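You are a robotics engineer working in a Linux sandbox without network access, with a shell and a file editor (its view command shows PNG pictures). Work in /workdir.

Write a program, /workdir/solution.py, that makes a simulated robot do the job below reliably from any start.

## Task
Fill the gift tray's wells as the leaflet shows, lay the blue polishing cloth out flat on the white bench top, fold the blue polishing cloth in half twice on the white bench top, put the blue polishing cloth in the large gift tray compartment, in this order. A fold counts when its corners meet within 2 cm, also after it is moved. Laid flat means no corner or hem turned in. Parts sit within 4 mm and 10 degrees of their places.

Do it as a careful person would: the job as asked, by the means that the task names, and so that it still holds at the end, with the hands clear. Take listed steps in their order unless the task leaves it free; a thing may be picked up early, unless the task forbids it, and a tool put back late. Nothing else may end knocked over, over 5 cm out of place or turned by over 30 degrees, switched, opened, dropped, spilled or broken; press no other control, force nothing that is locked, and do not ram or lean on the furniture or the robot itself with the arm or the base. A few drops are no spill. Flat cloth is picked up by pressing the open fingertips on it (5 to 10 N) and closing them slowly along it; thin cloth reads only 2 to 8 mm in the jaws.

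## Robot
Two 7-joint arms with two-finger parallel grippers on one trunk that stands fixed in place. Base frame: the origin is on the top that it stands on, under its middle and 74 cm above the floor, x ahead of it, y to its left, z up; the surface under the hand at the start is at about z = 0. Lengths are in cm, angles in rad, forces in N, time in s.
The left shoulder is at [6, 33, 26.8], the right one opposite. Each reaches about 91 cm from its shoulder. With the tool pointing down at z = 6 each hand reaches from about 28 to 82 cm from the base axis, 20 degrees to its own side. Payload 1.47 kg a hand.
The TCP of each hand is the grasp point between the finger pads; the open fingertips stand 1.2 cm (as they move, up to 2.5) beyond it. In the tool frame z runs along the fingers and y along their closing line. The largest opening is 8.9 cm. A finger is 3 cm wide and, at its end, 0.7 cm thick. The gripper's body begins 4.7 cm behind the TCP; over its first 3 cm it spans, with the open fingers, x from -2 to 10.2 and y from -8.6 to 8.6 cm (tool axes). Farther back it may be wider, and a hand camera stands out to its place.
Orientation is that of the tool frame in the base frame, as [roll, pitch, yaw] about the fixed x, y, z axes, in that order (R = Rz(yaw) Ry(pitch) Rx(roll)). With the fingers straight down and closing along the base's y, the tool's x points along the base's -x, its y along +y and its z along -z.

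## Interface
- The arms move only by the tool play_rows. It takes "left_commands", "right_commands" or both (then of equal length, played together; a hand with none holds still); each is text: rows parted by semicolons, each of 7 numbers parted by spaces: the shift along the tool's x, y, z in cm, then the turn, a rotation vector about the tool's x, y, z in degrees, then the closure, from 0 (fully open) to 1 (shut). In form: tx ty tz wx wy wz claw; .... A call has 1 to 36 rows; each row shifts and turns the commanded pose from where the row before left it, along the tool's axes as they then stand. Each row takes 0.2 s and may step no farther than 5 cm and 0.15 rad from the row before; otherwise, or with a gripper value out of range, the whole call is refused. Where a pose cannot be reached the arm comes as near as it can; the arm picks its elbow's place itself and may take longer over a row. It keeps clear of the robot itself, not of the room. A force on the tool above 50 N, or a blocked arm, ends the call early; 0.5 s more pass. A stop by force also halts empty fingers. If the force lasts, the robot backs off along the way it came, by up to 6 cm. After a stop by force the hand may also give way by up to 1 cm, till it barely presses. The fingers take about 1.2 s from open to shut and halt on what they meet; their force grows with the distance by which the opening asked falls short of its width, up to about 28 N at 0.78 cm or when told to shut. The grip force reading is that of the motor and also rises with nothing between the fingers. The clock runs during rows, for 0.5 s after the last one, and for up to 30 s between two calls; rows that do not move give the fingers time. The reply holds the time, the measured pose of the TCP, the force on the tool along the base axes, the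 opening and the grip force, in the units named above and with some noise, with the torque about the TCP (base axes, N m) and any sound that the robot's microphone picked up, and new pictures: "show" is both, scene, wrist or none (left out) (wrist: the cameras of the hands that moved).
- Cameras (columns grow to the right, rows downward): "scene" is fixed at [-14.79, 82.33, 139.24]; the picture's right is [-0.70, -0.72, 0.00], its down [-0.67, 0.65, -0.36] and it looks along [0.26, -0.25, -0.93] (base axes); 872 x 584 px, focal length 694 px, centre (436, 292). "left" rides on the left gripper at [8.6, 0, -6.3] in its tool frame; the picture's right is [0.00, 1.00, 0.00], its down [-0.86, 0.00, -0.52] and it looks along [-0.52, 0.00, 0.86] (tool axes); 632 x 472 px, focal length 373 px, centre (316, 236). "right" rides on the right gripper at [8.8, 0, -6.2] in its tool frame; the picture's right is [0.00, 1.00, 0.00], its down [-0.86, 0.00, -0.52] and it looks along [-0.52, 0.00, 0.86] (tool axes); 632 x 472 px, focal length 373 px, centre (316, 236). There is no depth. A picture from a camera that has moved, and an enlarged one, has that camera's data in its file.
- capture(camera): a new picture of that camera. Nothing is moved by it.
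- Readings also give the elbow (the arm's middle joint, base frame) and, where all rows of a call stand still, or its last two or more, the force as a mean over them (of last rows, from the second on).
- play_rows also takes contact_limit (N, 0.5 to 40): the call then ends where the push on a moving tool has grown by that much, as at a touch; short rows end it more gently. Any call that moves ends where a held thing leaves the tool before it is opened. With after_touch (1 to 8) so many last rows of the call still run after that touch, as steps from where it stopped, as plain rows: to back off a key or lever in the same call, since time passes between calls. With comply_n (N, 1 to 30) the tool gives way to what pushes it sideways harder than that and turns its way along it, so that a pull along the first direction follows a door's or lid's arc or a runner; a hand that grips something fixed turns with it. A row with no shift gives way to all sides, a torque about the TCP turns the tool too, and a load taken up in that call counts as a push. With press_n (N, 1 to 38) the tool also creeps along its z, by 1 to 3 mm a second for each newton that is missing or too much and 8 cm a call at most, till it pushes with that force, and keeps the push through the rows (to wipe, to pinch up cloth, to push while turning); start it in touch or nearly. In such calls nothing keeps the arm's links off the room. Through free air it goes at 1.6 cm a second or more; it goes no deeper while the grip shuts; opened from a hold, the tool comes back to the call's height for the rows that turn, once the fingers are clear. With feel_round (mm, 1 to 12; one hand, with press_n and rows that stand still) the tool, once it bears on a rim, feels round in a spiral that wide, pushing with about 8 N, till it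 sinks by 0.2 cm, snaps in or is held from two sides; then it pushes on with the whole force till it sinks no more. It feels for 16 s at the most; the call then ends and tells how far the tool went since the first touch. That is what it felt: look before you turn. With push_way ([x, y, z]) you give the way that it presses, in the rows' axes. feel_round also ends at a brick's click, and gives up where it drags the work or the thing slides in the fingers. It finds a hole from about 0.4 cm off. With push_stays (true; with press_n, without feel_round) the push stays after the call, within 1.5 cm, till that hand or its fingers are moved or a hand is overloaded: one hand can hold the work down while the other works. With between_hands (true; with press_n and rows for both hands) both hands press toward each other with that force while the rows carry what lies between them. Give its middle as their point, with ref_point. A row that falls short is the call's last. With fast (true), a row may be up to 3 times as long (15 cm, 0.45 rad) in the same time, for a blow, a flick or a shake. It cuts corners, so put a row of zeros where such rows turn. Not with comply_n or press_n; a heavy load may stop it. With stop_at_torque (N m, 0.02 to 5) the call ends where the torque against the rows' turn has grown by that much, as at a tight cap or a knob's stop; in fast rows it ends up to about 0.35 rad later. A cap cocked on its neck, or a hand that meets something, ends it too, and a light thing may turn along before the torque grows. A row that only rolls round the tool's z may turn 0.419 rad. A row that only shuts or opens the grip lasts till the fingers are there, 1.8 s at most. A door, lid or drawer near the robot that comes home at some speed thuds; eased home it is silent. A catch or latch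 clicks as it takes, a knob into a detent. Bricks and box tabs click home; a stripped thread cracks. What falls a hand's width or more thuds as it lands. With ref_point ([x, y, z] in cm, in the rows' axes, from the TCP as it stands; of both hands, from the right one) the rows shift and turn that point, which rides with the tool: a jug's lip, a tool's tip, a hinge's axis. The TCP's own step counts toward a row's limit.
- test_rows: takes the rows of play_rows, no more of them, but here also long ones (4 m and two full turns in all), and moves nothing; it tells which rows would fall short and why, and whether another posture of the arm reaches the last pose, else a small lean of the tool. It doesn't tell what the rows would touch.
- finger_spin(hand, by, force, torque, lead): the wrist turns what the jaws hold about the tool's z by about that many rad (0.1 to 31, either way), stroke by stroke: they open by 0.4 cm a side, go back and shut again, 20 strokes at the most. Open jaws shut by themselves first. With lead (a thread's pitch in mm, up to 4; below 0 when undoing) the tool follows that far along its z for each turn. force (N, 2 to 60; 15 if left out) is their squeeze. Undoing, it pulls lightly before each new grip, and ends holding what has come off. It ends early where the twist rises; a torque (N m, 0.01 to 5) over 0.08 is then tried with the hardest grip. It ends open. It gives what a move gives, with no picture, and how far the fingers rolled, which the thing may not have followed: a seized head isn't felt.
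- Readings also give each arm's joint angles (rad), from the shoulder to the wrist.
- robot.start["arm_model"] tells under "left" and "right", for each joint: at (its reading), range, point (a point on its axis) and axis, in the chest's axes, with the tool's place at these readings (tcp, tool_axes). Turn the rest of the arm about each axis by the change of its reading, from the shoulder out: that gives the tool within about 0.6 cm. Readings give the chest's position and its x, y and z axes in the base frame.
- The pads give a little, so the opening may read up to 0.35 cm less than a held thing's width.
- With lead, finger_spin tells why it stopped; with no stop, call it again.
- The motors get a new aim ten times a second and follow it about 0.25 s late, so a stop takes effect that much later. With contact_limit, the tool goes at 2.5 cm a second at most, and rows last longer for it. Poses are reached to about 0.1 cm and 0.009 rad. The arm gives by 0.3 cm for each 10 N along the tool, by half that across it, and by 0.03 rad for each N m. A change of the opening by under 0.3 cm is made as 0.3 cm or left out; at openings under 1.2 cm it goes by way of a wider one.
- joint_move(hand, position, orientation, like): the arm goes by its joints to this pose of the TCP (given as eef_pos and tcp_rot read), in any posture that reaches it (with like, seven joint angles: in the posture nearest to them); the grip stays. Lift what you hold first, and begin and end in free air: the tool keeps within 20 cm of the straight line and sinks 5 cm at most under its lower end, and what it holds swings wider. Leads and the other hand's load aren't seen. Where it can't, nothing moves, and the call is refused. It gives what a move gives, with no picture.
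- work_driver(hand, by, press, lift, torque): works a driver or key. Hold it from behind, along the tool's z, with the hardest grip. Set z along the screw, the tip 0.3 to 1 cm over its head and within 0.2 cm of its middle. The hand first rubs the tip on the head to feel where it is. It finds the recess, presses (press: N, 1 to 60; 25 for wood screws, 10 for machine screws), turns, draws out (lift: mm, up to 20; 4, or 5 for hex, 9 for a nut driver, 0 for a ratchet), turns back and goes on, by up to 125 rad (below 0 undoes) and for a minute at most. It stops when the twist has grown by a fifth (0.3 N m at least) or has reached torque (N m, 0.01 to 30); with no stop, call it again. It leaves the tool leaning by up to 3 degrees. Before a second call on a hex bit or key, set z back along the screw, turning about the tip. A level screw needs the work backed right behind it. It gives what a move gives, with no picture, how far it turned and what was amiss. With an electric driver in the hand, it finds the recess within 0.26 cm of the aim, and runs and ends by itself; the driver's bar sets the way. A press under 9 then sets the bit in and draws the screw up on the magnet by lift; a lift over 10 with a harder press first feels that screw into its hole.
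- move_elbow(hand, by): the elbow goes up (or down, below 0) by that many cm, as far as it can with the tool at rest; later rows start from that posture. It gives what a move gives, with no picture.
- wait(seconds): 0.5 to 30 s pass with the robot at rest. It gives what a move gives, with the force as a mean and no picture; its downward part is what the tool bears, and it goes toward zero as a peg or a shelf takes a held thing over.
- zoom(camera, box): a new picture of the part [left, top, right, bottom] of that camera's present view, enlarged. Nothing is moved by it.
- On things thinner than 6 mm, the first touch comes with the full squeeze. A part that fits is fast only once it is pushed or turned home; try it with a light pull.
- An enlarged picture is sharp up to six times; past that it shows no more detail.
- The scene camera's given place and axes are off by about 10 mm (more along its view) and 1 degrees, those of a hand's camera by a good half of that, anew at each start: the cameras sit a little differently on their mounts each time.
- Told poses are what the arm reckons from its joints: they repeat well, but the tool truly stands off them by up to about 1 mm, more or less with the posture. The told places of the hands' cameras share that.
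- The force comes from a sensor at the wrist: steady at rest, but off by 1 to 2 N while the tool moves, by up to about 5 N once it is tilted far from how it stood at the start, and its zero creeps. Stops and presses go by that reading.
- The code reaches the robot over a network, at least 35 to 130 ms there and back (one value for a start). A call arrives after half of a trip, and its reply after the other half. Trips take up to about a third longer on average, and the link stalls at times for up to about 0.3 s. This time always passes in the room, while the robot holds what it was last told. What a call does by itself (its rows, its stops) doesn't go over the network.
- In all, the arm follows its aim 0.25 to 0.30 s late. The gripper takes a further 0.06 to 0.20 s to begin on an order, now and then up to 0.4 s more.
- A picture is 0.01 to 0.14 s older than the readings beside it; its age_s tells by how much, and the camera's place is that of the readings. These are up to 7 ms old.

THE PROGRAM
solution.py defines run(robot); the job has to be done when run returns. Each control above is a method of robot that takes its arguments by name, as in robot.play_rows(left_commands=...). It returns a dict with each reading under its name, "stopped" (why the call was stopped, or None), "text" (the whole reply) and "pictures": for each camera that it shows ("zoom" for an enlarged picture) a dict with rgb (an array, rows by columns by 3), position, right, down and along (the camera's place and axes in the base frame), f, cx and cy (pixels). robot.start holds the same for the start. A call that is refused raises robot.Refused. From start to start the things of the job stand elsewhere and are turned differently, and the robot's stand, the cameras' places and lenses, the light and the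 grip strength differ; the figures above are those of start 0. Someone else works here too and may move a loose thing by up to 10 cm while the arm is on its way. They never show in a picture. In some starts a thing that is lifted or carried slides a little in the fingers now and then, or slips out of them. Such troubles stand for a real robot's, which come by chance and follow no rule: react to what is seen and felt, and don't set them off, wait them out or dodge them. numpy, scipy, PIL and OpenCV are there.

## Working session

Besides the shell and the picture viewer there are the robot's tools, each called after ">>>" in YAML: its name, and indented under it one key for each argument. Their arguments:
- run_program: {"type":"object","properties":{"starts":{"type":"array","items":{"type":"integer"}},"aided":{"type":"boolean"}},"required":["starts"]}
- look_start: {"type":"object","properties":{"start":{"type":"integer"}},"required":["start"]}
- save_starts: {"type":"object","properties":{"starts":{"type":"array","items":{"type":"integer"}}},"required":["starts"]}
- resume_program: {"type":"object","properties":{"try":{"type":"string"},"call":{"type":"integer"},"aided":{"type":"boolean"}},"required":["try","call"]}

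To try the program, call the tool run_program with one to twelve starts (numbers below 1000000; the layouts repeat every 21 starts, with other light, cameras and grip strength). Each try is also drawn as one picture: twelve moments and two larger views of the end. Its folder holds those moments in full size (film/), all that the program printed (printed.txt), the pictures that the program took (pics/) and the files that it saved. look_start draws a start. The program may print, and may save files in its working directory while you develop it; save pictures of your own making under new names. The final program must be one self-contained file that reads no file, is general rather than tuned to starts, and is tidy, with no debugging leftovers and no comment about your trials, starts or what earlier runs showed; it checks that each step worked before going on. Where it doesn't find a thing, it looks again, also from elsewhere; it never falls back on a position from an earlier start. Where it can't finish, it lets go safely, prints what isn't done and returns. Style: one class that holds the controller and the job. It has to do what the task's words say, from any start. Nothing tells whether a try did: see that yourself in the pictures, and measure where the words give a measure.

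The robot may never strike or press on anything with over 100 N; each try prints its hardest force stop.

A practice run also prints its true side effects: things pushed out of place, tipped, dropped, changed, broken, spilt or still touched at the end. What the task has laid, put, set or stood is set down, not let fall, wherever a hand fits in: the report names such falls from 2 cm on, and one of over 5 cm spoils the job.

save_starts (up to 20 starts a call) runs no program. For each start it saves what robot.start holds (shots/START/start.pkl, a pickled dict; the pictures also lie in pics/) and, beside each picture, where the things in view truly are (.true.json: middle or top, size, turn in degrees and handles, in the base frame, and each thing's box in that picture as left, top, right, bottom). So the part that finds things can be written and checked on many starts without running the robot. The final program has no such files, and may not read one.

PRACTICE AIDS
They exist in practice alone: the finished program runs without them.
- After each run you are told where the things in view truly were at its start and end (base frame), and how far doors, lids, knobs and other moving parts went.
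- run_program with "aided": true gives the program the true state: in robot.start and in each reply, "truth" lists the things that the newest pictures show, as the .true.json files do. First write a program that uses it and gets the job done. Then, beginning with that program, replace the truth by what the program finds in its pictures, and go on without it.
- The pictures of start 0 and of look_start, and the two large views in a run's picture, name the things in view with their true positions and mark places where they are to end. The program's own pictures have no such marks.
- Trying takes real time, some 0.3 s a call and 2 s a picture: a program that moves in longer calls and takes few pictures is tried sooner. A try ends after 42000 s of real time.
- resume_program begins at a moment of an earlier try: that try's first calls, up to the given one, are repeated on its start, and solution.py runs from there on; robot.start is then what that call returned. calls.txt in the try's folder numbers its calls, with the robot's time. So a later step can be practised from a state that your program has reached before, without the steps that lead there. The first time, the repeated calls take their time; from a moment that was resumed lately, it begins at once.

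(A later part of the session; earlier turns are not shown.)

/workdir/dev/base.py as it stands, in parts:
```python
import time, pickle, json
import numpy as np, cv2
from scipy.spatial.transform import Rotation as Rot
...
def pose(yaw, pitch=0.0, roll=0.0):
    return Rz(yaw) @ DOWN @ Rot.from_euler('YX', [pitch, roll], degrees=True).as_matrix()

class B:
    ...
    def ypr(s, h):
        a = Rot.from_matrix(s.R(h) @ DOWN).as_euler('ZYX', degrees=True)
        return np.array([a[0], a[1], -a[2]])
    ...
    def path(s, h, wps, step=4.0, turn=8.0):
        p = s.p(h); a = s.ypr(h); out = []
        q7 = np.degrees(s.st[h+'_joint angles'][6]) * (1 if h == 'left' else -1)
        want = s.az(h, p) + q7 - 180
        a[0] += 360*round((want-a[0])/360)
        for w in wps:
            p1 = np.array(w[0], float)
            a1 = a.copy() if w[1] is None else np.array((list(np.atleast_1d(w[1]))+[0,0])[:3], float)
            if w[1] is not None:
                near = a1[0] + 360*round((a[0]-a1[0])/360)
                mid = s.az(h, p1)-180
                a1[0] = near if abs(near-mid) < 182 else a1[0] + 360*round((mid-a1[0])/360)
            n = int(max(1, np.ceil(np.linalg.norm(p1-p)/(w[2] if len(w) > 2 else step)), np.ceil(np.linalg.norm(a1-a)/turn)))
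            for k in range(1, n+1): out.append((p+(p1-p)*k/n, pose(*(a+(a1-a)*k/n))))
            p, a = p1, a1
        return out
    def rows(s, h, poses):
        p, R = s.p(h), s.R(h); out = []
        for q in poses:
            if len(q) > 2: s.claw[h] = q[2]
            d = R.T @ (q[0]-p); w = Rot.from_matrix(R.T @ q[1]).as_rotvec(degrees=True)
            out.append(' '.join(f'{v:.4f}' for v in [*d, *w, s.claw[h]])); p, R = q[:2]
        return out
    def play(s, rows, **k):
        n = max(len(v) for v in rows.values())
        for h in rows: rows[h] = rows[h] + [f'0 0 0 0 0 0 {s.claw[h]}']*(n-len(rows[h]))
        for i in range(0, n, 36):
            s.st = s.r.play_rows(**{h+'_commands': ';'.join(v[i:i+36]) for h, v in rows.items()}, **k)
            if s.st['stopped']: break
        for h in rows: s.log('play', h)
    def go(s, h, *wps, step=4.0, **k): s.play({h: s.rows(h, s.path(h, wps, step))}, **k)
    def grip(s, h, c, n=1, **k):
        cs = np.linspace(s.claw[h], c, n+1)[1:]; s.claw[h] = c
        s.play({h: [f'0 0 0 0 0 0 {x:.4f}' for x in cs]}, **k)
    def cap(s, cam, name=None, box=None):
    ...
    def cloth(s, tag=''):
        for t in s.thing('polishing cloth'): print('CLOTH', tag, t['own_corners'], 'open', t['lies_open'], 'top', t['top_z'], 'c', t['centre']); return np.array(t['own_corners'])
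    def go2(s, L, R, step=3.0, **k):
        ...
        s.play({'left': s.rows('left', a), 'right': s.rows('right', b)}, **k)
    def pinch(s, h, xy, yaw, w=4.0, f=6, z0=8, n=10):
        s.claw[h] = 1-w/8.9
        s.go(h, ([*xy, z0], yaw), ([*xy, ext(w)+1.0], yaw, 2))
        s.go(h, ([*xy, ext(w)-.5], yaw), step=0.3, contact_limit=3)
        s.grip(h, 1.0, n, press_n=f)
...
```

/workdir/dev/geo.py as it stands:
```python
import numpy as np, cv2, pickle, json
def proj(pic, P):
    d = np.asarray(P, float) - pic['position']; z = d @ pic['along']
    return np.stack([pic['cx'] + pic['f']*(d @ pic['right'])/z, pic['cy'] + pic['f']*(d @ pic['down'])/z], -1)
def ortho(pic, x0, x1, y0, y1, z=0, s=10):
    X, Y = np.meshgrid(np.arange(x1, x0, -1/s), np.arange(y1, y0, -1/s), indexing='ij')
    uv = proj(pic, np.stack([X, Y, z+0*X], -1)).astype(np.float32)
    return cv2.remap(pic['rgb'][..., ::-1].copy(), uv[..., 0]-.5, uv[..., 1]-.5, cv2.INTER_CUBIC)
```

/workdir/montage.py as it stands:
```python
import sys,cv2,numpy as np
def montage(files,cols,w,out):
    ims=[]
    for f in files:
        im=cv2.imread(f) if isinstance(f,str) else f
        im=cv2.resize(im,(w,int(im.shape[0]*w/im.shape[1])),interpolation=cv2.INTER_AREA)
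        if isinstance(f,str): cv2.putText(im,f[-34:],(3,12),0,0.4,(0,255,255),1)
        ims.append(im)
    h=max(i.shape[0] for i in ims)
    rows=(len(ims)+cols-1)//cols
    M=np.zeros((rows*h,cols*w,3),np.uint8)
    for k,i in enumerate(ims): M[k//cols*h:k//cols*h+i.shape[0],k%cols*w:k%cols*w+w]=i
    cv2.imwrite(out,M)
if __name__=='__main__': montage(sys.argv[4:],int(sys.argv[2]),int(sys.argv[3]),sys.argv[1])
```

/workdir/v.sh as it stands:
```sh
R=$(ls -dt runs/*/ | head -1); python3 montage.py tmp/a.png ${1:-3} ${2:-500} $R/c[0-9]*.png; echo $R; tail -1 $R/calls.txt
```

>>> resume_program:
  try: "007_start1"
  call: 88
  aided: true

```text
start 1: the program ran to its end; ended at 158 s after 14 calls; force stops 0; side effects: polishing cloth is still touched; picture: runs/008_start1/film.png
truly, at the start (base frame, cm): gift tray middle [14.2, 76.0, 1.1], turned -89.0 degrees; napkin ring middle [31.1, 48.4, 1.4], turned -72.0 degrees; thimble middle [28.2, 27.5, 1.4], turned -91.0 degrees; napkin ring middle [27.9, 58.0, 1.4], turned -84.0 degrees; pill pot middle [35.2, 41.5, 1.6], turned -100.0 degrees; polish phial middle [37.7, 49.7, 2.6], turned -80.0 degrees; brooch mount middle [17.9, 93.6, 1.3], turned -98.0 degrees; blue polishing cloth middle [19.5, 44.7, 1.6], its own corners [[13.6, 49.4, 0.1], [9.6, 43.4, 1.0], [29.2, 41.0, 0.1], [22.7, 53.4, 0.1]], 26% lying open; white bench top top [29.6, 19.2, 0.0], turned -90.0 degrees; large gift tray compartment top [8.0, 75.9, 0.4], turned -89.0 degrees; yellow t-shirt middle [19.9, -7.1, 3.2], its own corners (two of the hem, then the upper outer ends) [[12.0, -7.5, 0.1], [19.2, -6.7, 0.1], [24.8, -16.9, 0.1], [14.4, 0.6, 0.1]], the middle of its top edge [28.3, -9.3, 0.5], 20% lying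 open
truly, at the end (base frame, cm): gift tray middle [14.2, 76.0, 1.1], turned -89.0 degrees; napkin ring middle [20.7, 82.4, 1.9], turned -41.0 degrees; thimble middle [20.6, 76.6, 2.4], turned -59.0 degrees; napkin ring middle [20.9, 69.7, 1.9], turned -52.0 degrees; pill pot middle [26.9, 82.5, 2.1], turned -69.0 degrees; polish phial middle [26.9, 76.1, 3.1], turned -49.0 degrees; brooch mount middle [27.1, 69.8, 1.8], turned 91.0 degrees; blue polishing cloth middle [31.3, 42.0, 32.9], its own corners [[31.7, 40.7, 22.5], [28.1, 40.1, 16.1], [32.6, 43.8, 26.6], [29.1, 45.8, 43.4]], 13% lying open; white bench top top [29.6, 19.2, 0.0], turned -90.0 degrees; large gift tray compartment top [8.0, 75.9, 0.4], turned -89.0 degrees; yellow t-shirt middle [19.9, -7.1, 3.2], its own corners (two of the hem, then the upper outer ends) [[12.0, -7.5, 0.1], [19.2, -6.7, 0.1], [24.8, -16.9, 0.1], [14.4, 0.6, 0.1]], the middle of its top edge [28.3, -9.3, 0.5], 20% lying open
[1s t=133.7] play left p=[27.02 50.01 17.94] ypr=[-1.498e+02  1.000e+01 -1.000e-01] F=[-0.1, 0.2, 0.3] w=8.83 g=0.1 stop=
[2s] cap c01
CLOTH  [[13.6, 49.4, 0.1], [9.6, 43.4, 1.0], [29.2, 41.0, 0.1], [22.7, 53.4, 0.1]] open 0.26 top 6.1 c [19.5, 44.7, 1.6]
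[5s t=136.5] play left p=[22.25 52.01  3.5 ] ypr=[-1.002e+02 -1.000e-01  2.000e-01] F=[0.0, 0.0, 0.5] w=4.0 g=0.0 stop=
[8s t=138.1] play left p=[22.29 52.09  2.71] ypr=[-1.002e+02  0.000e+00  1.000e-01] F=[0.4, 0.0, 0.6] w=4.0 g=0.0 stop=stopped in row 5 (left hand): the force on the tool changed by as much
[22s t=142.3] play left p=[22.37 52.14  2.78] ypr=[-100.     0.2   -0.3] F=[0.0, 0.1, 4.9] w=0.84 g=25.5 stop=
[23s] cap c02
CLOTH  [[13.6, 49.4, 0.1], [9.5, 43.4, 1.0], [29.1, 41.8, 0.1], [22.4, 53.8, 0.1]] open 0.26 top 6.2 c [19.4, 45.0, 1.4]
[32s t=144.8] play left p=[25.02 49.85 19.79] ypr=[-1.001e+02  1.000e-01  1.000e-01] F=[0.3, 0.3, 0.1] w=0.29 g=9.3 stop=
[33s] cap c03
CLOTH  [[14.2, 49.0, 0.2], [10.1, 44.0, 0.9], [24.0, 46.9, 0.1], [22.2, 50.6, 15.2]] open 0.2 top 18.7 c [21.2, 46.0, 6.7]
[44s t=148.5] play left p=[32.09 45.13 47.9 ] ypr=[-100.1   -0.4    0.2] F=[0.5, -0.2, 0.0] w=0.29 g=9.7 stop=
[44s] cap c04
CLOTH  [[32.2, 40.9, 22.5], [28.4, 40.0, 16.1], [32.6, 43.6, 26.5], [29.1, 45.8, 43.4]] open 0.13 top 46.8 c [31.4, 41.9, 32.9]
[68s t=157.5] play right p=[30.06  5.01 25.03] ypr=[ 89.6 -54.9  -0.2] F=[-0.1, -0.5, 0.4] w=8.88 g=0.1 stop=
[69s] cap c05
CLOTH  [[31.7, 40.7, 22.5], [28.1, 40.1, 16.1], [32.6, 43.8, 26.6], [29.1, 45.8, 43.4]] open 0.13 top 46.8 c [31.3, 41.9, 32.9]
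[70s] cap c06
CLOTH  [[31.7, 40.7, 22.5], [28.1, 40.1, 16.1], [32.6, 43.8, 26.6], [29.1, 45.8, 43.4]] open 0.13 top 46.8 c [31.3, 41.9, 32.9]
```

```bash
cd /workdir; sh v.sh
```

```text
runs/008_start1/
102 157.7 s capture
```

View /workdir/tmp/a.png

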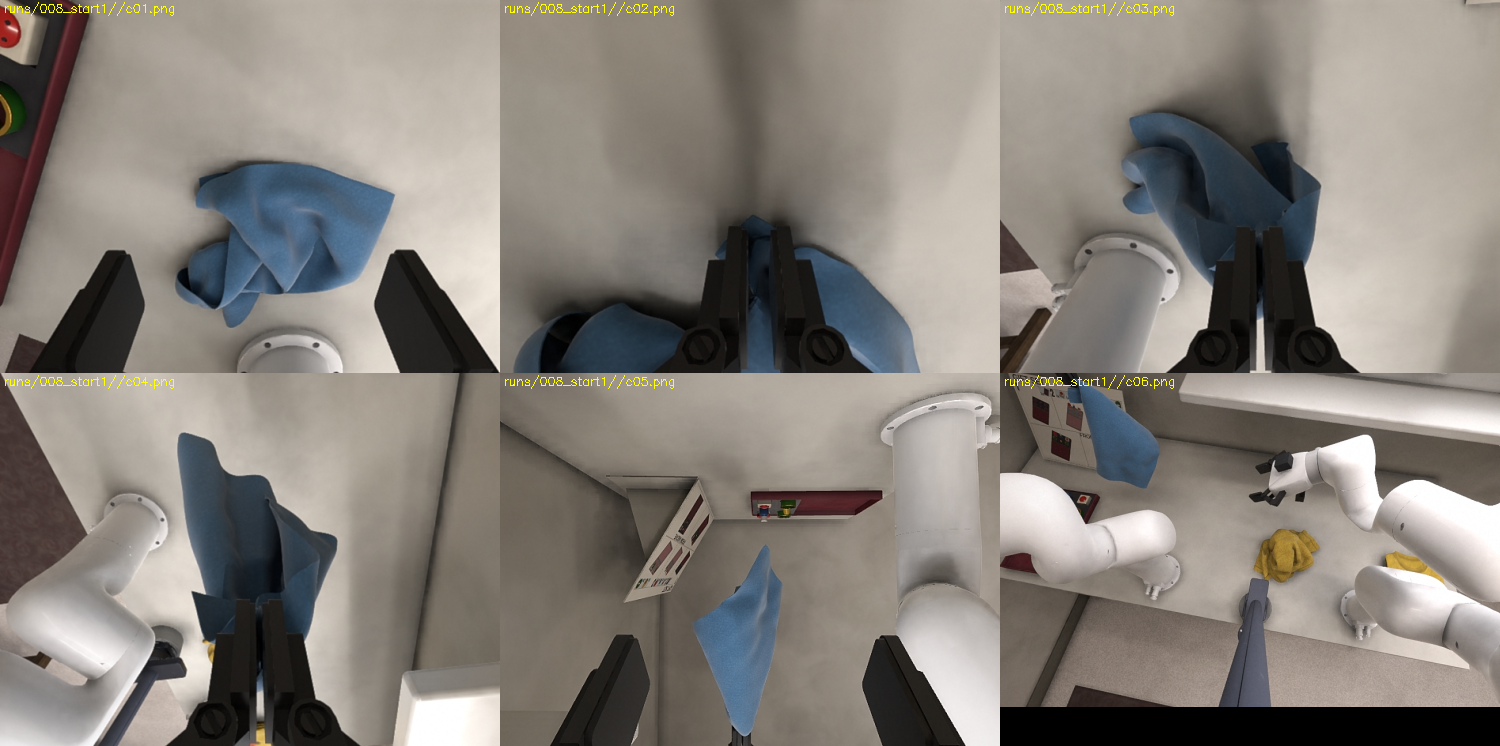

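```bash
cd /workdir; sed -i "s/^import numpy as np, cv2/import numpy as np, cv2\nnp.set_printoptions(suppress=True)/" dev/base.py; cat > dev/e6.py <<'E'
def run(robot):
    b = B(robot)
    b.go('right', ([30, -5, 30], [90, -30]), ([30, -22, 28], [0, 0]))
    b.go('left', ([33, 14, 36], -100), ([33, 16, 30], -100), ([33, 42, 6], -100, 2), ([33, 48, 3.2], -100, 1.5)); b.cap('left'); b.cloth()
    b.grip('left', 0.5, 4)
    b.go('left', ([33, 48, 12], -100), ([33, 34, 30], [-90, 10])); b.cap('left'); b.cloth()
    b.cap('scene'); 
E
cat dev/base.py dev/e6.py > solution.py
```

```text
(no output)
```

>>> resume_program:
  try: "008_start1"
  call: 102
  aided: true

```text
start 1: the program ran to its end; ended at 179 s after 8 calls; force stops 0; side effects: none; picture: runs/009_start1/film.png
truly, at the start (base frame, cm): gift tray middle [14.2, 76.0, 1.1], turned -89.0 degrees; napkin ring middle [31.1, 48.4, 1.4], turned -72.0 degrees; thimble middle [28.2, 27.5, 1.4], turned -91.0 degrees; napkin ring middle [27.9, 58.0, 1.4], turned -84.0 degrees; pill pot middle [35.2, 41.5, 1.6], turned -100.0 degrees; polish phial middle [37.7, 49.7, 2.6], turned -80.0 degrees; brooch mount middle [17.9, 93.6, 1.3], turned -98.0 degrees; blue polishing cloth middle [19.5, 44.7, 1.6], its own corners [[13.6, 49.4, 0.1], [9.6, 43.4, 1.0], [29.2, 41.0, 0.1], [22.7, 53.4, 0.1]], 26% lying open; white bench top top [29.6, 19.2, 0.0], turned -90.0 degrees; large gift tray compartment top [8.0, 75.9, 0.4], turned -89.0 degrees; yellow t-shirt middle [19.9, -7.1, 3.2], its own corners (two of the hem, then the upper outer ends) [[12.0, -7.5, 0.1], [19.2, -6.7, 0.1], [24.8, -16.9, 0.1], [14.4, 0.6, 0.1]], the middle of its top edge [28.3, -9.3, 0.5], 20% lying open
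truly, at the end (base frame, cm): gift tray middle [14.2, 76.0, 1.1], turned -89.0 degrees; blue polishing cloth middle [33.4, 33.5, 1.1], its own corners [[31.8, 24.3, 2.4], [29.4, 16.7, 0.2], [33.2, 31.9, 0.1], [35.0, 47.9, 0.1]], 43% lying open; white bench top top [29.6, 19.2, 0.0], turned -90.0 degrees; large gift tray compartment top [8.0, 75.9, 0.4], turned -89.0 degrees; yellow t-shirt middle [19.9, -7.1, 3.2], its own corners (two of the hem, then the upper outer ends) [[12.0, -7.5, 0.1], [19.2, -6.7, 0.1], [24.8, -16.9, 0.1], [14.4, 0.6, 0.1]], the middle of its top edge [28.3, -9.3, 0.5], 20% lying open; folded yellow t-shirt middle [16.7, -49.5, 3.1], turned -89.0 degrees; folded yellow t-shirt middle [16.6, -50.3, 1.0], turned -91.0 degrees
[30s t=166.7] play right p=[ 30.08 -21.94  28.02] ypr=[ 0.3  0.1 -0.2] F=[0.1, -0.1, 0.2] w=8.88 g=0.1 stop=
[57s t=174.1] play left p=[33.17 48.06  3.28] ypr=[-99.9   0.2  -0.2] F=[0.0, -0.5, 2.7] w=0.29 g=9.3 stop=
[58s] cap c01
CLOTH  [[31.7, 24.4, 2.4], [29.4, 16.7, 0.2], [33.2, 31.9, 0.1], [34.4, 48.0, 0.0]] open 0.41 top 3.4 c [33.3, 33.7, 1.1]
[63s t=176.4] play left p=[33.12 48.03  3.25] ypr=[-99.9   0.2  -0.2] F=[0.2, 0.1, 0.5] w=4.49 g=0.1 stop=
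[66s t=178.8] play left p=[33.03 34.05 30.07] ypr=[-90.   10.2  -0.2] F=[0.4, 0.2, -0.5] w=4.49 g=0.0 stop=
[67s] cap c02
CLOTH  [[31.8, 24.3, 2.4], [29.4, 16.7, 0.2], [33.2, 31.9, 0.1], [35.0, 47.9, 0.1]] open 0.43 top 3.4 c [33.4, 33.5, 1.1]
[67s] cap c03
```

```bash
cd /workdir; sh v.sh 3 632
```

```text
runs/009_start1/
110 179.0 s capture
```

View /workdir/tmp/a.png

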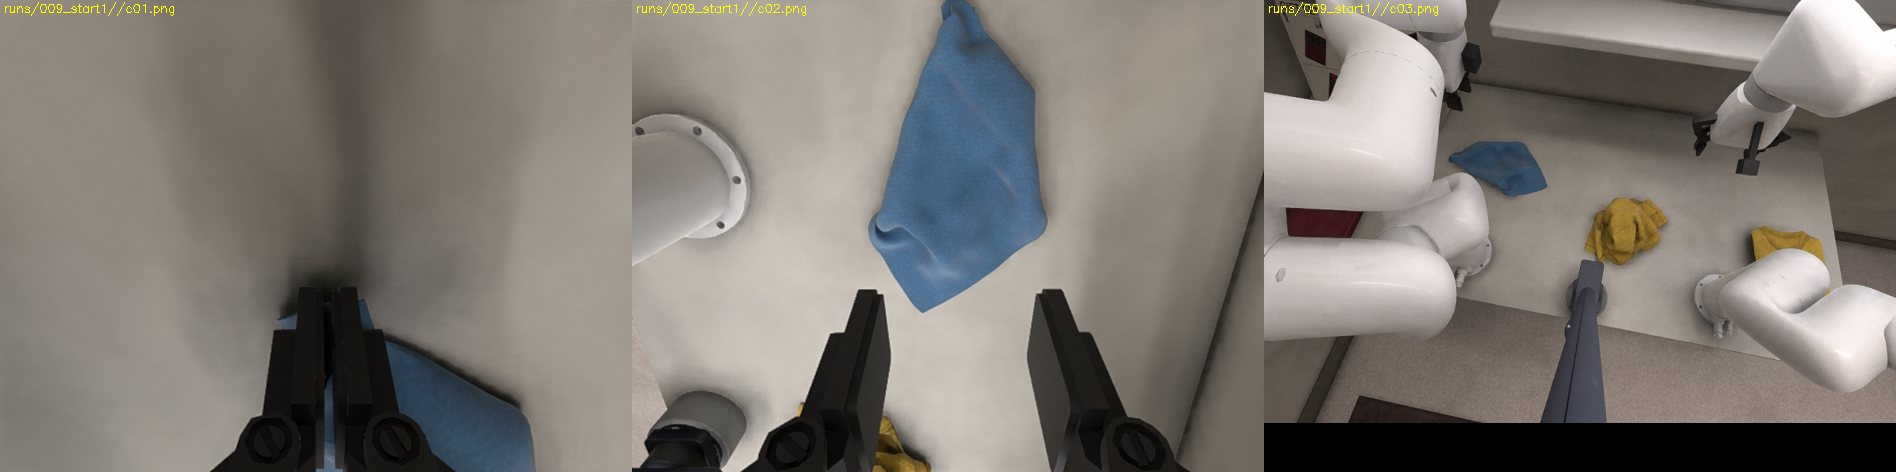

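```bash
cd /workdir; cat > dev/e7.py <<'E'
def run(robot):
    b = B(robot)
    b.go('left', ([30, 20, 20], -20))
    b.pinch('left', (29.6, 19.2), -15, w=3); b.cap('left'); b.cloth()
    b.go('left', ([31, 24, 20], -15, 2), ([32, 34, 40], -15, 2)); b.cap('left'); b.cloth()
    b.cap('scene'); 
    b.go('left', ([32, 18, 37], -15), ([32, 44, 6], -15, 2), ([32, 49, 3.4], -15, 1.5)); b.cap('left'); b.cloth()
    b.grip('left', 0.5, 2)
    b.go('left', ([32, 49, 12], -15), ([33, 36, 30], [-90, 10])); b.cap('left'); b.cloth()
E
cat dev/base.py dev/e7.py > solution.py
```

```text
(no output)
```

>>> resume_program:
  try: "009_start1"
  call: 110
  aided: true

```text
start 1: the program ran to its end; ended at 239 s after 17 calls; force stops 0; side effects: none; picture: runs/010_start1/film.png
truly, at the start (base frame, cm): gift tray middle [14.2, 76.0, 1.1], turned -89.0 degrees; napkin ring middle [31.1, 48.4, 1.4], turned -72.0 degrees; thimble middle [28.2, 27.5, 1.4], turned -91.0 degrees; napkin ring middle [27.9, 58.0, 1.4], turned -84.0 degrees; pill pot middle [35.2, 41.5, 1.6], turned -100.0 degrees; polish phial middle [37.7, 49.7, 2.6], turned -80.0 degrees; brooch mount middle [17.9, 93.6, 1.3], turned -98.0 degrees; blue polishing cloth middle [19.5, 44.7, 1.6], its own corners [[13.6, 49.4, 0.1], [9.6, 43.4, 1.0], [29.2, 41.0, 0.1], [22.7, 53.4, 0.1]], 26% lying open; white bench top top [29.6, 19.2, 0.0], turned -90.0 degrees; large gift tray compartment top [8.0, 75.9, 0.4], turned -89.0 degrees; yellow t-shirt middle [19.9, -7.1, 3.2], its own corners (two of the hem, then the upper outer ends) [[12.0, -7.5, 0.1], [19.2, -6.7, 0.1], [24.8, -16.9, 0.1], [14.4, 0.6, 0.1]], the middle of its top edge [28.3, -9.3, 0.5], 20% lying open
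truly, at the end (base frame, cm): gift tray middle [14.2, 76.0, 1.1], turned -89.0 degrees; blue polishing cloth middle [32.0, 35.6, 1.3], its own corners [[40.3, 32.9, 0.1], [32.4, 45.5, 2.0], [30.9, 41.8, 0.1], [34.2, 24.4, 0.1]], 28% lying open; white bench top top [29.6, 19.2, 0.0], turned -90.0 degrees; large gift tray compartment top [8.0, 75.9, 0.4], turned -89.0 degrees; yellow t-shirt middle [19.9, -7.1, 3.2], its own corners (two of the hem, then the upper outer ends) [[12.0, -7.5, 0.1], [19.2, -6.7, 0.1], [24.8, -16.9, 0.1], [14.4, 0.6, 0.1]], the middle of its top edge [28.3, -9.3, 0.5], 20% lying open; folded yellow t-shirt middle [16.7, -49.5, 3.1], turned -89.0 degrees; folded yellow t-shirt middle [16.6, -50.3, 1.0], turned -91.0 degrees
[6s t=187.6] play left p=[29.99 20.04 20.08] ypr=[-19.8   0.1   0.1] F=[0.2, 0.2, 0.1] w=4.49 g=0.1 stop=
[8s t=189.6] play left p=[29.53 19.14  3.47] ypr=[-15.4   0.1   0.2] F=[0.3, -0.1, 0.6] w=2.95 g=0.0 stop=
[12s t=191.2] play left p=[29.66 19.16  2.64] ypr=[-14.9   0.    0.2] F=[0.4, 0.2, 1.6] w=2.95 g=0.0 stop=stopped in row 5 (left hand): the force on the tool changed by as much
[36s t=200.4] play left p=[29.67 19.11  2.6 ] ypr=[-14.8  -0.1  -0.2] F=[1.0, -0.2, 4.8] w=0.2 g=28.3 stop=
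[37s] cap c01
CLOTH  [[31.5, 23.2, 1.8], [29.8, 17.9, 0.0], [33.2, 31.8, 0.1], [34.9, 47.9, 0.1]] open 0.42 top 3.4 c [33.2, 32.9, 1.1]
[84s t=212.7] play left p=[32.09 34.14 39.54] ypr=[-14.9   0.    0.2] F=[-0.2, 0.0, 0.3] w=0.2 g=27.5 stop=
[86s] cap c02
CLOTH  [[34.1, 29.5, 15.0], [32.8, 32.8, 35.9], [31.9, 32.6, 12.7], [33.2, 38.5, 0.5]] open 0.16 top 38.0 c [32.1, 34.3, 19.2]
[87s] cap c03
[166s t=233.7] play left p=[32.   49.01  3.36] ypr=[-15.4   0.3   0. ] F=[0.5, -0.1, 1.2] w=0.2 g=27.9 stop=
[167s] cap c04
CLOTH  [[40.3, 32.9, 0.1], [32.6, 47.5, 1.5], [30.8, 41.9, 0.1], [34.1, 24.5, 0.1]] open 0.28 top 4.1 c [32.1, 36.3, 1.4]
[172s t=235.6] play left p=[31.98 49.04  3.34] ypr=[-15.4   0.3   0. ] F=[0.6, 0.1, 0.5] w=4.39 g=0.1 stop=
[176s t=238.8] play left p=[32.91 35.99 30.  ] ypr=[-90.   10.3  -0.3] F=[0.9, 0.1, -0.4] w=4.39 g=0.0 stop=
[176s] cap c05
CLOTH  [[40.3, 32.9, 0.1], [32.4, 45.5, 2.0], [30.9, 41.8, 0.1], [34.2, 24.4, 0.1]] open 0.28 top 4.1 c [32.0, 35.6, 1.3]
```

```bash
cd /workdir; sh v.sh 3 500
```

```text
runs/010_start1/
127 238.9 s capture
```

View /workdir/tmp/a.png

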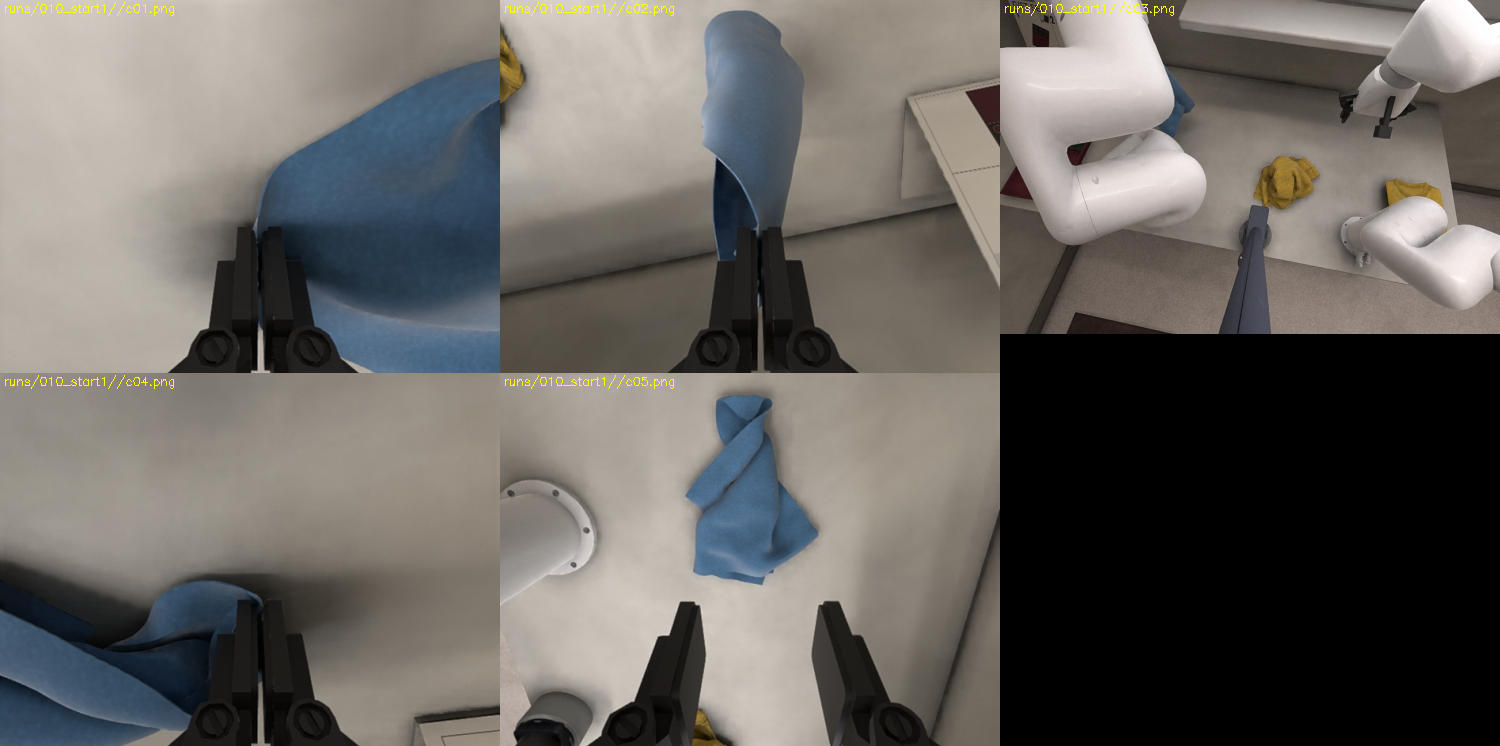

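```bash
cd /workdir; sed -i "s/abs(near-mid) < 182/abs(near-mid) < 215/" dev/base.py; cat > dev/o.py <<'E'
import sys; sys.path[:0]=['dev','.']
from geo import *; from montage import montage; import glob,os
R=sorted(glob.glob('runs/*/'),key=os.path.getmtime)[-1]
files=sys.argv[1:] or sorted(glob.glob(R+'c[0-9]*.pkl'))
ims=[]
for f in files:
    p=pickle.load(open(f,'rb'))
    if p['position'][2]<18 or p['along'][2]>-0.7 or p['st']['left_width']<1 and p['rgb'].shape[1]<800: im=cv2.resize(p['rgb'][...,::-1],(480,360))
    else:
        im=ortho(p,8,64,0,60,0.3,8)
        for x in range(10,64,10): cv2.putText(im,str(x),(0,(64-x)*8+4),0,.4,(0,255,255))
        for y in range(10,60,10):
            cv2.putText(im,str(y),((60-y)*8-8,440),0,.4,(0,255,255))
            for x in range(10,64,10): cv2.circle(im,((60-y)*8,(64-x)*8),1,(0,255,255))
        for t in p['truth'] or []:
            if 'polishing' in t['name']:
                for i,c in enumerate(t['own_corners']):
                    q=(int((60-c[1])*8),int((64-c[0])*8)); cv2.circle(im,q,2,(0,0,255),-1); cv2.putText(im,f'{i}',(q[0]+4,q[1]),0,.4,(0,0,255))
    cv2.putText(im,f[-7:-4],(30,12),0,.5,(0,255,0)); ims.append(im)
montage(ims,min(4,len(ims)),400,'tmp/a.png'); print(R,open(R+'calls.txt').readlines()[-1])
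E
cat > dev/e8.py <<'E'
def run(robot):
    b = B(robot)
    b.go('left', ([34, 28, 12], -130))
    b.pinch('left', (36.0, 22.8), -145, w=3); b.cap('left'); b.cloth()
    b.go('left', ([37, 22.8, 3.3], -145, 1), ([46, 24, 3.3], -120, 1.5)); b.cap('scene'); b.cloth()
    b.go('left', ([54, 24, 3.3], -100, 1.5)); b.cap('scene'); b.cloth()
    b.grip('left', 0.6, 2)
    b.go('left', ([54, 24, 6], -100), ([36, 32, 7], -100), ([38, 38, 30], [-80, 0])); b.cap('left'); b.cloth()
E
cat dev/base.py dev/e8.py > solution.py
```

```text
(no output)
```

>>> resume_program:
  try: "009_start1"
  call: 110
  aided: true

```text
start 1: the program ran to its end; ended at 204 s after 12 calls; force stops 0; side effects: none; picture: runs/011_start1/film.png
truly, at the start (base frame, cm): gift tray middle [14.2, 76.0, 1.1], turned -89.0 degrees; napkin ring middle [31.1, 48.4, 1.4], turned -72.0 degrees; thimble middle [28.2, 27.5, 1.4], turned -91.0 degrees; napkin ring middle [27.9, 58.0, 1.4], turned -84.0 degrees; pill pot middle [35.2, 41.5, 1.6], turned -100.0 degrees; polish phial middle [37.7, 49.7, 2.6], turned -80.0 degrees; brooch mount middle [17.9, 93.6, 1.3], turned -98.0 degrees; blue polishing cloth middle [19.5, 44.7, 1.6], its own corners [[13.6, 49.4, 0.1], [9.6, 43.4, 1.0], [29.2, 41.0, 0.1], [22.7, 53.4, 0.1]], 26% lying open; white bench top top [29.6, 19.2, 0.0], turned -90.0 degrees; large gift tray compartment top [8.0, 75.9, 0.4], turned -89.0 degrees; yellow t-shirt middle [19.9, -7.1, 3.2], its own corners (two of the hem, then the upper outer ends) [[12.0, -7.5, 0.1], [19.2, -6.7, 0.1], [24.8, -16.9, 0.1], [14.4, 0.6, 0.1]], the middle of its top edge [28.3, -9.3, 0.5], 20% lying open
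truly, at the end (base frame, cm): gift tray middle [14.2, 76.0, 1.1], turned -89.0 degrees; pill pot middle [26.9, 82.5, 2.1], turned -69.0 degrees; polish phial middle [26.9, 76.1, 3.1], turned -49.0 degrees; brooch mount middle [27.1, 69.8, 1.8], turned 91.0 degrees; blue polishing cloth middle [44.1, 29.3, 1.0], its own corners [[47.4, 21.6, 0.1], [53.9, 14.8, 0.3], [42.8, 27.8, 0.1], [32.0, 41.4, 0.8]], 44% lying open; white bench top top [29.6, 19.2, 0.0], turned -90.0 degrees; yellow t-shirt middle [19.9, -7.1, 3.2], its own corners (two of the hem, then the upper outer ends) [[12.0, -7.5, 0.1], [19.2, -6.7, 0.1], [24.8, -16.9, 0.1], [14.4, 0.6, 0.1]], the middle of its top edge [28.3, -9.3, 0.5], 20% lying open; folded yellow t-shirt middle [16.7, -49.5, 3.1], turned -89.0 degrees; folded yellow t-shirt middle [16.6, -50.3, 1.0], turned -91.0 degrees
[1s t=180.8] play left p=[33.86 27.98 11.91] ypr=[-130.    -0.6    0.2] F=[0.0, 0.4, 0.3] w=4.49 g=0.0 stop=
[4s t=182.4] play left p=[36.09 22.82  3.6 ] ypr=[-144.9    0.3    0. ] F=[0.3, 0.3, 0.4] w=2.95 g=0.1 stop=
[8s t=184.1] play left p=[36.04 22.72  2.65] ypr=[-144.9    0.3    0. ] F=[0.5, 0.4, 1.5] w=2.95 g=0.0 stop=stopped in row 6 (left hand): the force on the tool changed by as much
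[42s t=194.4] play left p=[36.11 22.79  2.62] ypr=[-145.2    0.1    0.1] F=[-0.4, 0.6, 5.7] w=0.2 g=27.8 stop=
[43s] cap c01
CLOTH  [[32.2, 23.2, 0.4], [30.5, 16.3, 0.2], [33.4, 31.5, 0.1], [34.7, 47.9, 0.1]] open 0.41 top 3.3 c [33.7, 32.8, 1.0]
[54s t=196.9] play left p=[45.87 24.05  3.16] ypr=[-120.    -0.2   -0.1] F=[0.1, -0.2, 0.5] w=0.2 g=27.7 stop=
[55s] cap c02
CLOTH  [[40.6, 22.9, 0.1], [43.9, 15.5, 0.2], [37.1, 30.0, 0.1], [31.6, 46.2, 0.1]] open 0.42 top 3.3 c [38.2, 31.4, 0.9]
[62s t=198.9] play left p=[54.08 24.03  3.25] ypr=[-99.7   0.   -0. ] F=[-0.1, -0.2, 0.3] w=0.2 g=27.5 stop=
[62s] cap c03
CLOTH  [[47.4, 21.6, 0.1], [54.2, 15.2, 0.2], [42.8, 27.8, 0.1], [32.1, 41.3, 1.0]] open 0.43 top 3.5 c [44.2, 29.3, 1.0]
[67s t=200.8] play left p=[54.04 24.04  3.29] ypr=[-99.8   0.1  -0.2] F=[0.2, 0.2, 0.0] w=3.6 g=0.1 stop=
[71s t=203.9] play left p=[38.1  38.06 30.08] ypr=[-80.1  -0.1   0.4] F=[0.4, -0.1, 0.1] w=3.6 g=0.2 stop=
[72s] cap c04
CLOTH  [[47.4, 21.6, 0.1], [53.9, 14.8, 0.3], [42.8, 27.8, 0.1], [32.0, 41.4, 0.8]] open 0.44 top 3.5 c [44.1, 29.3, 1.0]
```

```bash
cd /workdir; python3 dev/o.py
```

```text
runs/011_start1/ 122 204.0 s capture
```

View /workdir/tmp/a.png

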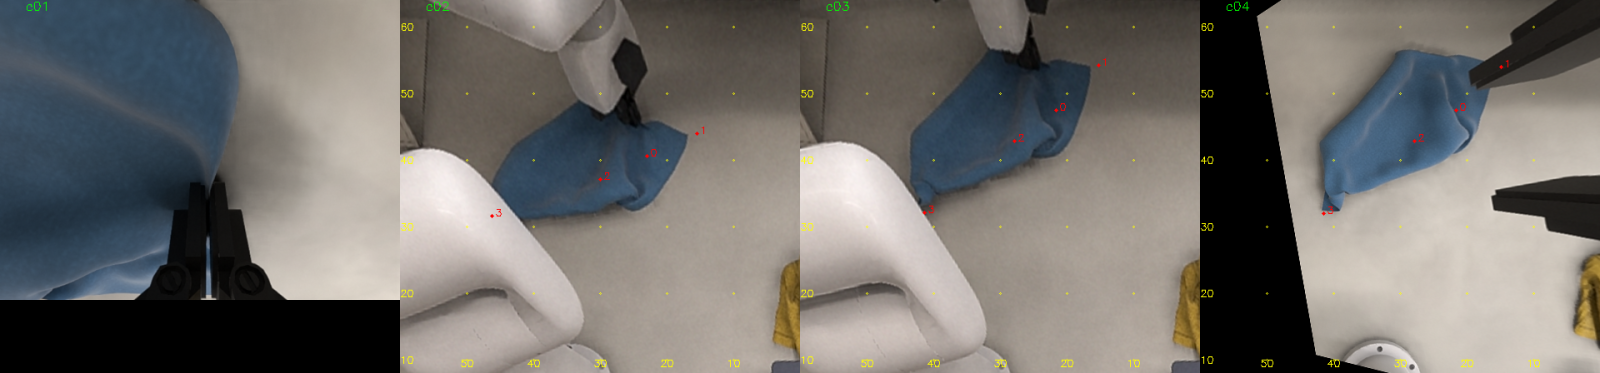

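```bash
cd /workdir; sed -n 111,122p runs/011_start1/calls.txt | tr '\n' ';'; cat > dev/e9.py <<'E'
def run(robot):
    b = B(robot)
    b.go('left', ([33, 27, 15], -145, 2), ([30, 36, 40], -180, 2)); b.cap('left'); b.cloth()
    b.go('right', ([30, -15, 25], [80, -30]), ([30, 0, 25], [90, -55])); b.cap('right'); b.cloth()
    b.go('right', ([30, -20, 25], [80, -20]))
    b.go('left', ([32, 16, 36], -180), ([32, 16, 32], -180), ([32, 42, 6], -180, 2), ([32, 47, 3.3], -180, 1.5)); b.cap('left'); b.cloth()
    b.grip('left', 0.6, 2)
    b.go('left', ([32, 47, 12], -180), ([33, 31, 30], [-90, 10])); b.cap('left'); b.cloth()
E
cat dev/base.py dev/e9.py > solution.py
```

```text
111 180.8 s play_rows;112 182.4 s play_rows;113 184.1 s play_rows;114 194.4 s play_rows;115 194.5 s capture;116 196.9 s play_rows;117 197.0 s capture;118 198.9 s play_rows;119 198.9 s capture;120 200.8 s play_rows;121 203.9 s play_rows;122 204.0 s capture;
```

>>> resume_program:
  try: "011_start1"
  call: 115
  aided: true

```text
start 1: the program ran to its end; ended at 224 s after 11 calls; force stops 0; side effects: none; picture: runs/012_start1/film.png
truly, at the start (base frame, cm): gift tray middle [14.2, 76.0, 1.1], turned -89.0 degrees; napkin ring middle [31.1, 48.4, 1.4], turned -72.0 degrees; thimble middle [28.2, 27.5, 1.4], turned -91.0 degrees; napkin ring middle [27.9, 58.0, 1.4], turned -84.0 degrees; pill pot middle [35.2, 41.5, 1.6], turned -100.0 degrees; polish phial middle [37.7, 49.7, 2.6], turned -80.0 degrees; brooch mount middle [17.9, 93.6, 1.3], turned -98.0 degrees; blue polishing cloth middle [19.5, 44.7, 1.6], its own corners [[13.6, 49.4, 0.1], [9.6, 43.4, 1.0], [29.2, 41.0, 0.1], [22.7, 53.4, 0.1]], 26% lying open; white bench top top [29.6, 19.2, 0.0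], turned -90.0 degrees; large gift tray compartment top [8.0, 75.9, 0.4], turned -89.0 degrees; yellow t-shirt middle [19.9, -7.1, 3.2], its own corners (two of the hem, then the upper outer ends) [[12.0, -7.5, 0.1], [19.2, -6.7, 0.1], [24.8, -16.9, 0.1], [14.4, 0.6, 0.1]], the middle of its top edge [28.3, -9.3, 0.5], 20% lying open
truly, at the end (base frame, cm): gift tray middle [14.2, 76.0, 1.1], turned -89.0 degrees; napkin ring middle [20.7, 82.4, 1.9], turned -41.0 degrees; thimble middle [20.6, 76.6, 2.4], turned -59.0 degrees; napkin ring middle [20.9, 69.7, 1.9], turned -52.0 degrees; pill pot middle [26.9, 82.5, 2.1], turned -69.0 degrees; polish phial middle [26.9, 76.1, 3.1], turned -49.0 degrees; brooch mount middle [27.1, 69.8, 1.8], turned 91.0 degrees; blue polishing cloth middle [32.3, 34.4, 1.2], its own corners [[24.0, 25.8, 0.4], [23.5, 43.4, 0.1], [36.6, 37.5, 0.4], [32.3, 25.6, 0.1]], 33% lying open; white bench top top [29.6, 19.2, 0.0], turned -90.0 degrees; yellow t-shirt middle [19.9, -7.1, 3.2], its own corners (two of the hem, then the upper outer ends) [[12.0, -7.5, 0.1], [19.2, -6.7, 0.1], [24.8, -16.9, 0.1], [14.4, 0.6, 0.1]], the middle of its top edge [28.3, -9.3, 0.5], 20% lying open; folded yellow t-shirt middle [16.7, -49.5, 3.1], turned -89.0 degrees
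[19s t=199.3] play left p=[29.85 36.16 39.87] ypr=[-179.7    0.2   -0.3] F=[0.4, -0.2, 0.0] w=0.2 g=27.8 stop=
[20s] cap c01
CLOTH  [[24.5, 39.5, 13.0], [24.5, 34.7, 31.5], [32.3, 34.3, 22.9], [31.7, 41.6, 7.6]] open 0.15 top 38.5 c [30.7, 36.8, 23.2]
[61s t=209.6] play right p=[30.   -0.05 25.04] ypr=[ 90.1 -55.1   0.4] F=[0.2, -0.7, 0.3] w=8.88 g=0.2 stop=
[62s] cap c02
CLOTH  [[24.1, 38.4, 12.8], [24.4, 34.9, 31.5], [32.9, 34.4, 22.7], [29.3, 40.3, 7.3]] open 0.14 top 38.5 c [30.3, 36.7, 23.2]
[69s t=211.3] play right p=[ 30.02 -19.97  24.93] ypr=[ 79.9 -20.2  -0.4] F=[0.3, -0.3, -0.4] w=8.88 g=0.0 stop=
[99s t=217.9] play left p=[31.88 47.06  3.2 ] ypr=[180.   -0.1   0.2] F=[0.2, -0.4, 0.5] w=0.2 g=27.9 stop=
[100s] cap c03
CLOTH  [[24.0, 26.0, 0.1], [23.9, 43.4, 0.9], [36.7, 38.2, 0.7], [32.3, 25.6, 0.1]] open 0.33 top 3.8 c [32.3, 34.8, 1.2]
[106s t=219.8] play left p=[31.87 47.05  3.2 ] ypr=[180.   -0.1   0.2] F=[0.3, -0.2, 0.7] w=3.6 g=0.1 stop=
[111s t=223.4] play left p=[33.04 31.04 30.09] ypr=[-90.2   9.9  -0. ] F=[0.4, 0.5, 0.2] w=3.6 g=0.0 stop=
[112s] cap c04
CLOTH  [[24.0, 25.8, 0.4], [23.5, 43.4, 0.1], [36.6, 37.5, 0.4], [32.3, 25.6, 0.1]] open 0.33 top 3.8 c [32.3, 34.4, 1.2]
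```

```bash
cd /workdir; python3 dev/o.py
```

```text
runs/012_start1/ 126 223.5 s capture
```

View /workdir/tmp/a.png

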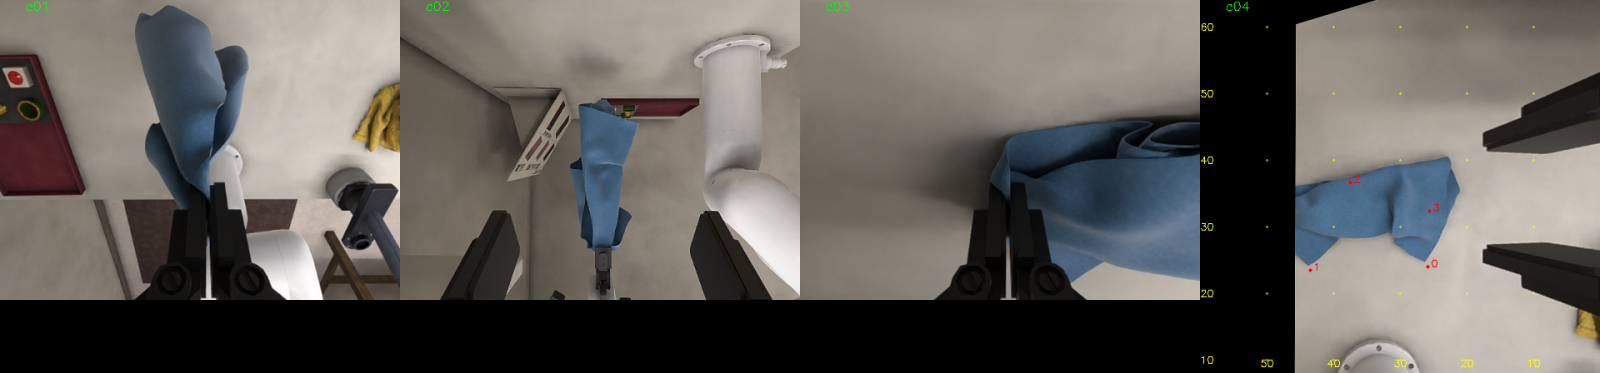

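```bash
cd /workdir; sed -i "s/z0=8, n=10/z0=8, n=4/" dev/base.py; python3 - <<'E'
s=open('dev/base.py').read()
s=s.replace("    def pinch(s","""    def both(s, *wps, **k):
        out = {'left': [], 'right': []}
        cur = {h: (s.p(h), s.ypr(h)) for h in out}
        for L, R, step in wps:
            new = {}
            for h, w in (('left', L), ('right', R)):
                a1 = np.array((list(np.atleast_1d(w[1]))+[0,0])[:3], float); a1[0] += 360*round((cur[h][1][0]-a1[0])/360)
                new[h] = (np.array(w[0], float), a1)
            n = int(max(1, *[max(np.ceil(np.linalg.norm(new[h][0]-cur[h][0])/step), np.ceil(np.linalg.norm(new[h][1]-cur[h][1])/8)) for h in out]))
            for h in out:
                for i in range(1, n+1): out[h].append((cur[h][0]+(new[h][0]-cur[h][0])*i/n, pose(*(cur[h][1]+(new[h][1]-cur[h][1])*i/n))))
            cur = new
        s.play({h: s.rows(h, out[h]) for h in out}, **k)
    def pinch(s""")
open('dev/base.py','w').write(s)
exec(s); print(pose(90,0,25)[:,2], pose(90,-20,0)[:,2])
E
cat > dev/e10.py <<'E'
def run(robot):
    b = B(robot)
    b.go('right', ([30, -5, 25], 45), ([30, 18, 20], 85)); b.cap('right'); b.cloth()
    b.pinch('right', (29.8, 19.4), 83, w=3); b.cap('right'); b.cloth()
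    b.both((([29, 46, 26], -100), ([25, 17, 26], 83), 3)); b.cap('left'); b.cap('right'); b.cloth()
    b.both((([29, 47.5, 26], -100), ([25, 15.5, 26], 83), 0.3), contact_limit=2.5); b.cap('scene'); b.cloth()
    d = np.linalg.norm(b.p('left')-b.p('right'))-0.5; print(d)
    u = np.array([-0.17, -0.985, 0])*d
    W = [(np.array(p), r) for p, r in [([27, 44, 26], 0), ([47, 40.5, 7], -30), ([52, 39.5, 3.6], -30)]]
    b.both(*[((p, -100), (p+u, [80, 0, -r]), 3) for p, r in W]); b.cap('right'); b.cloth()
    b.grip('left', 0.6, 1)
    b.go('left', ([50, 40, 9], -100), ([36, 38, 32], [-90, 0])); b.cap('left'); b.cloth()
E
cat dev/base.py dev/e10.py > solution.py; sed -n 103,110p runs/009_start1/calls.txt
```

```text
[ 0.42261826 -0.         -0.90630779] [ 0.          0.34202014 -0.93969262]
103 165.5 s play_rows
104 166.7 s play_rows
105 174.1 s play_rows
106 174.2 s capture
107 176.4 s play_rows
108 178.8 s play_rows
109 178.9 s capture
110 179.0 s capture
```

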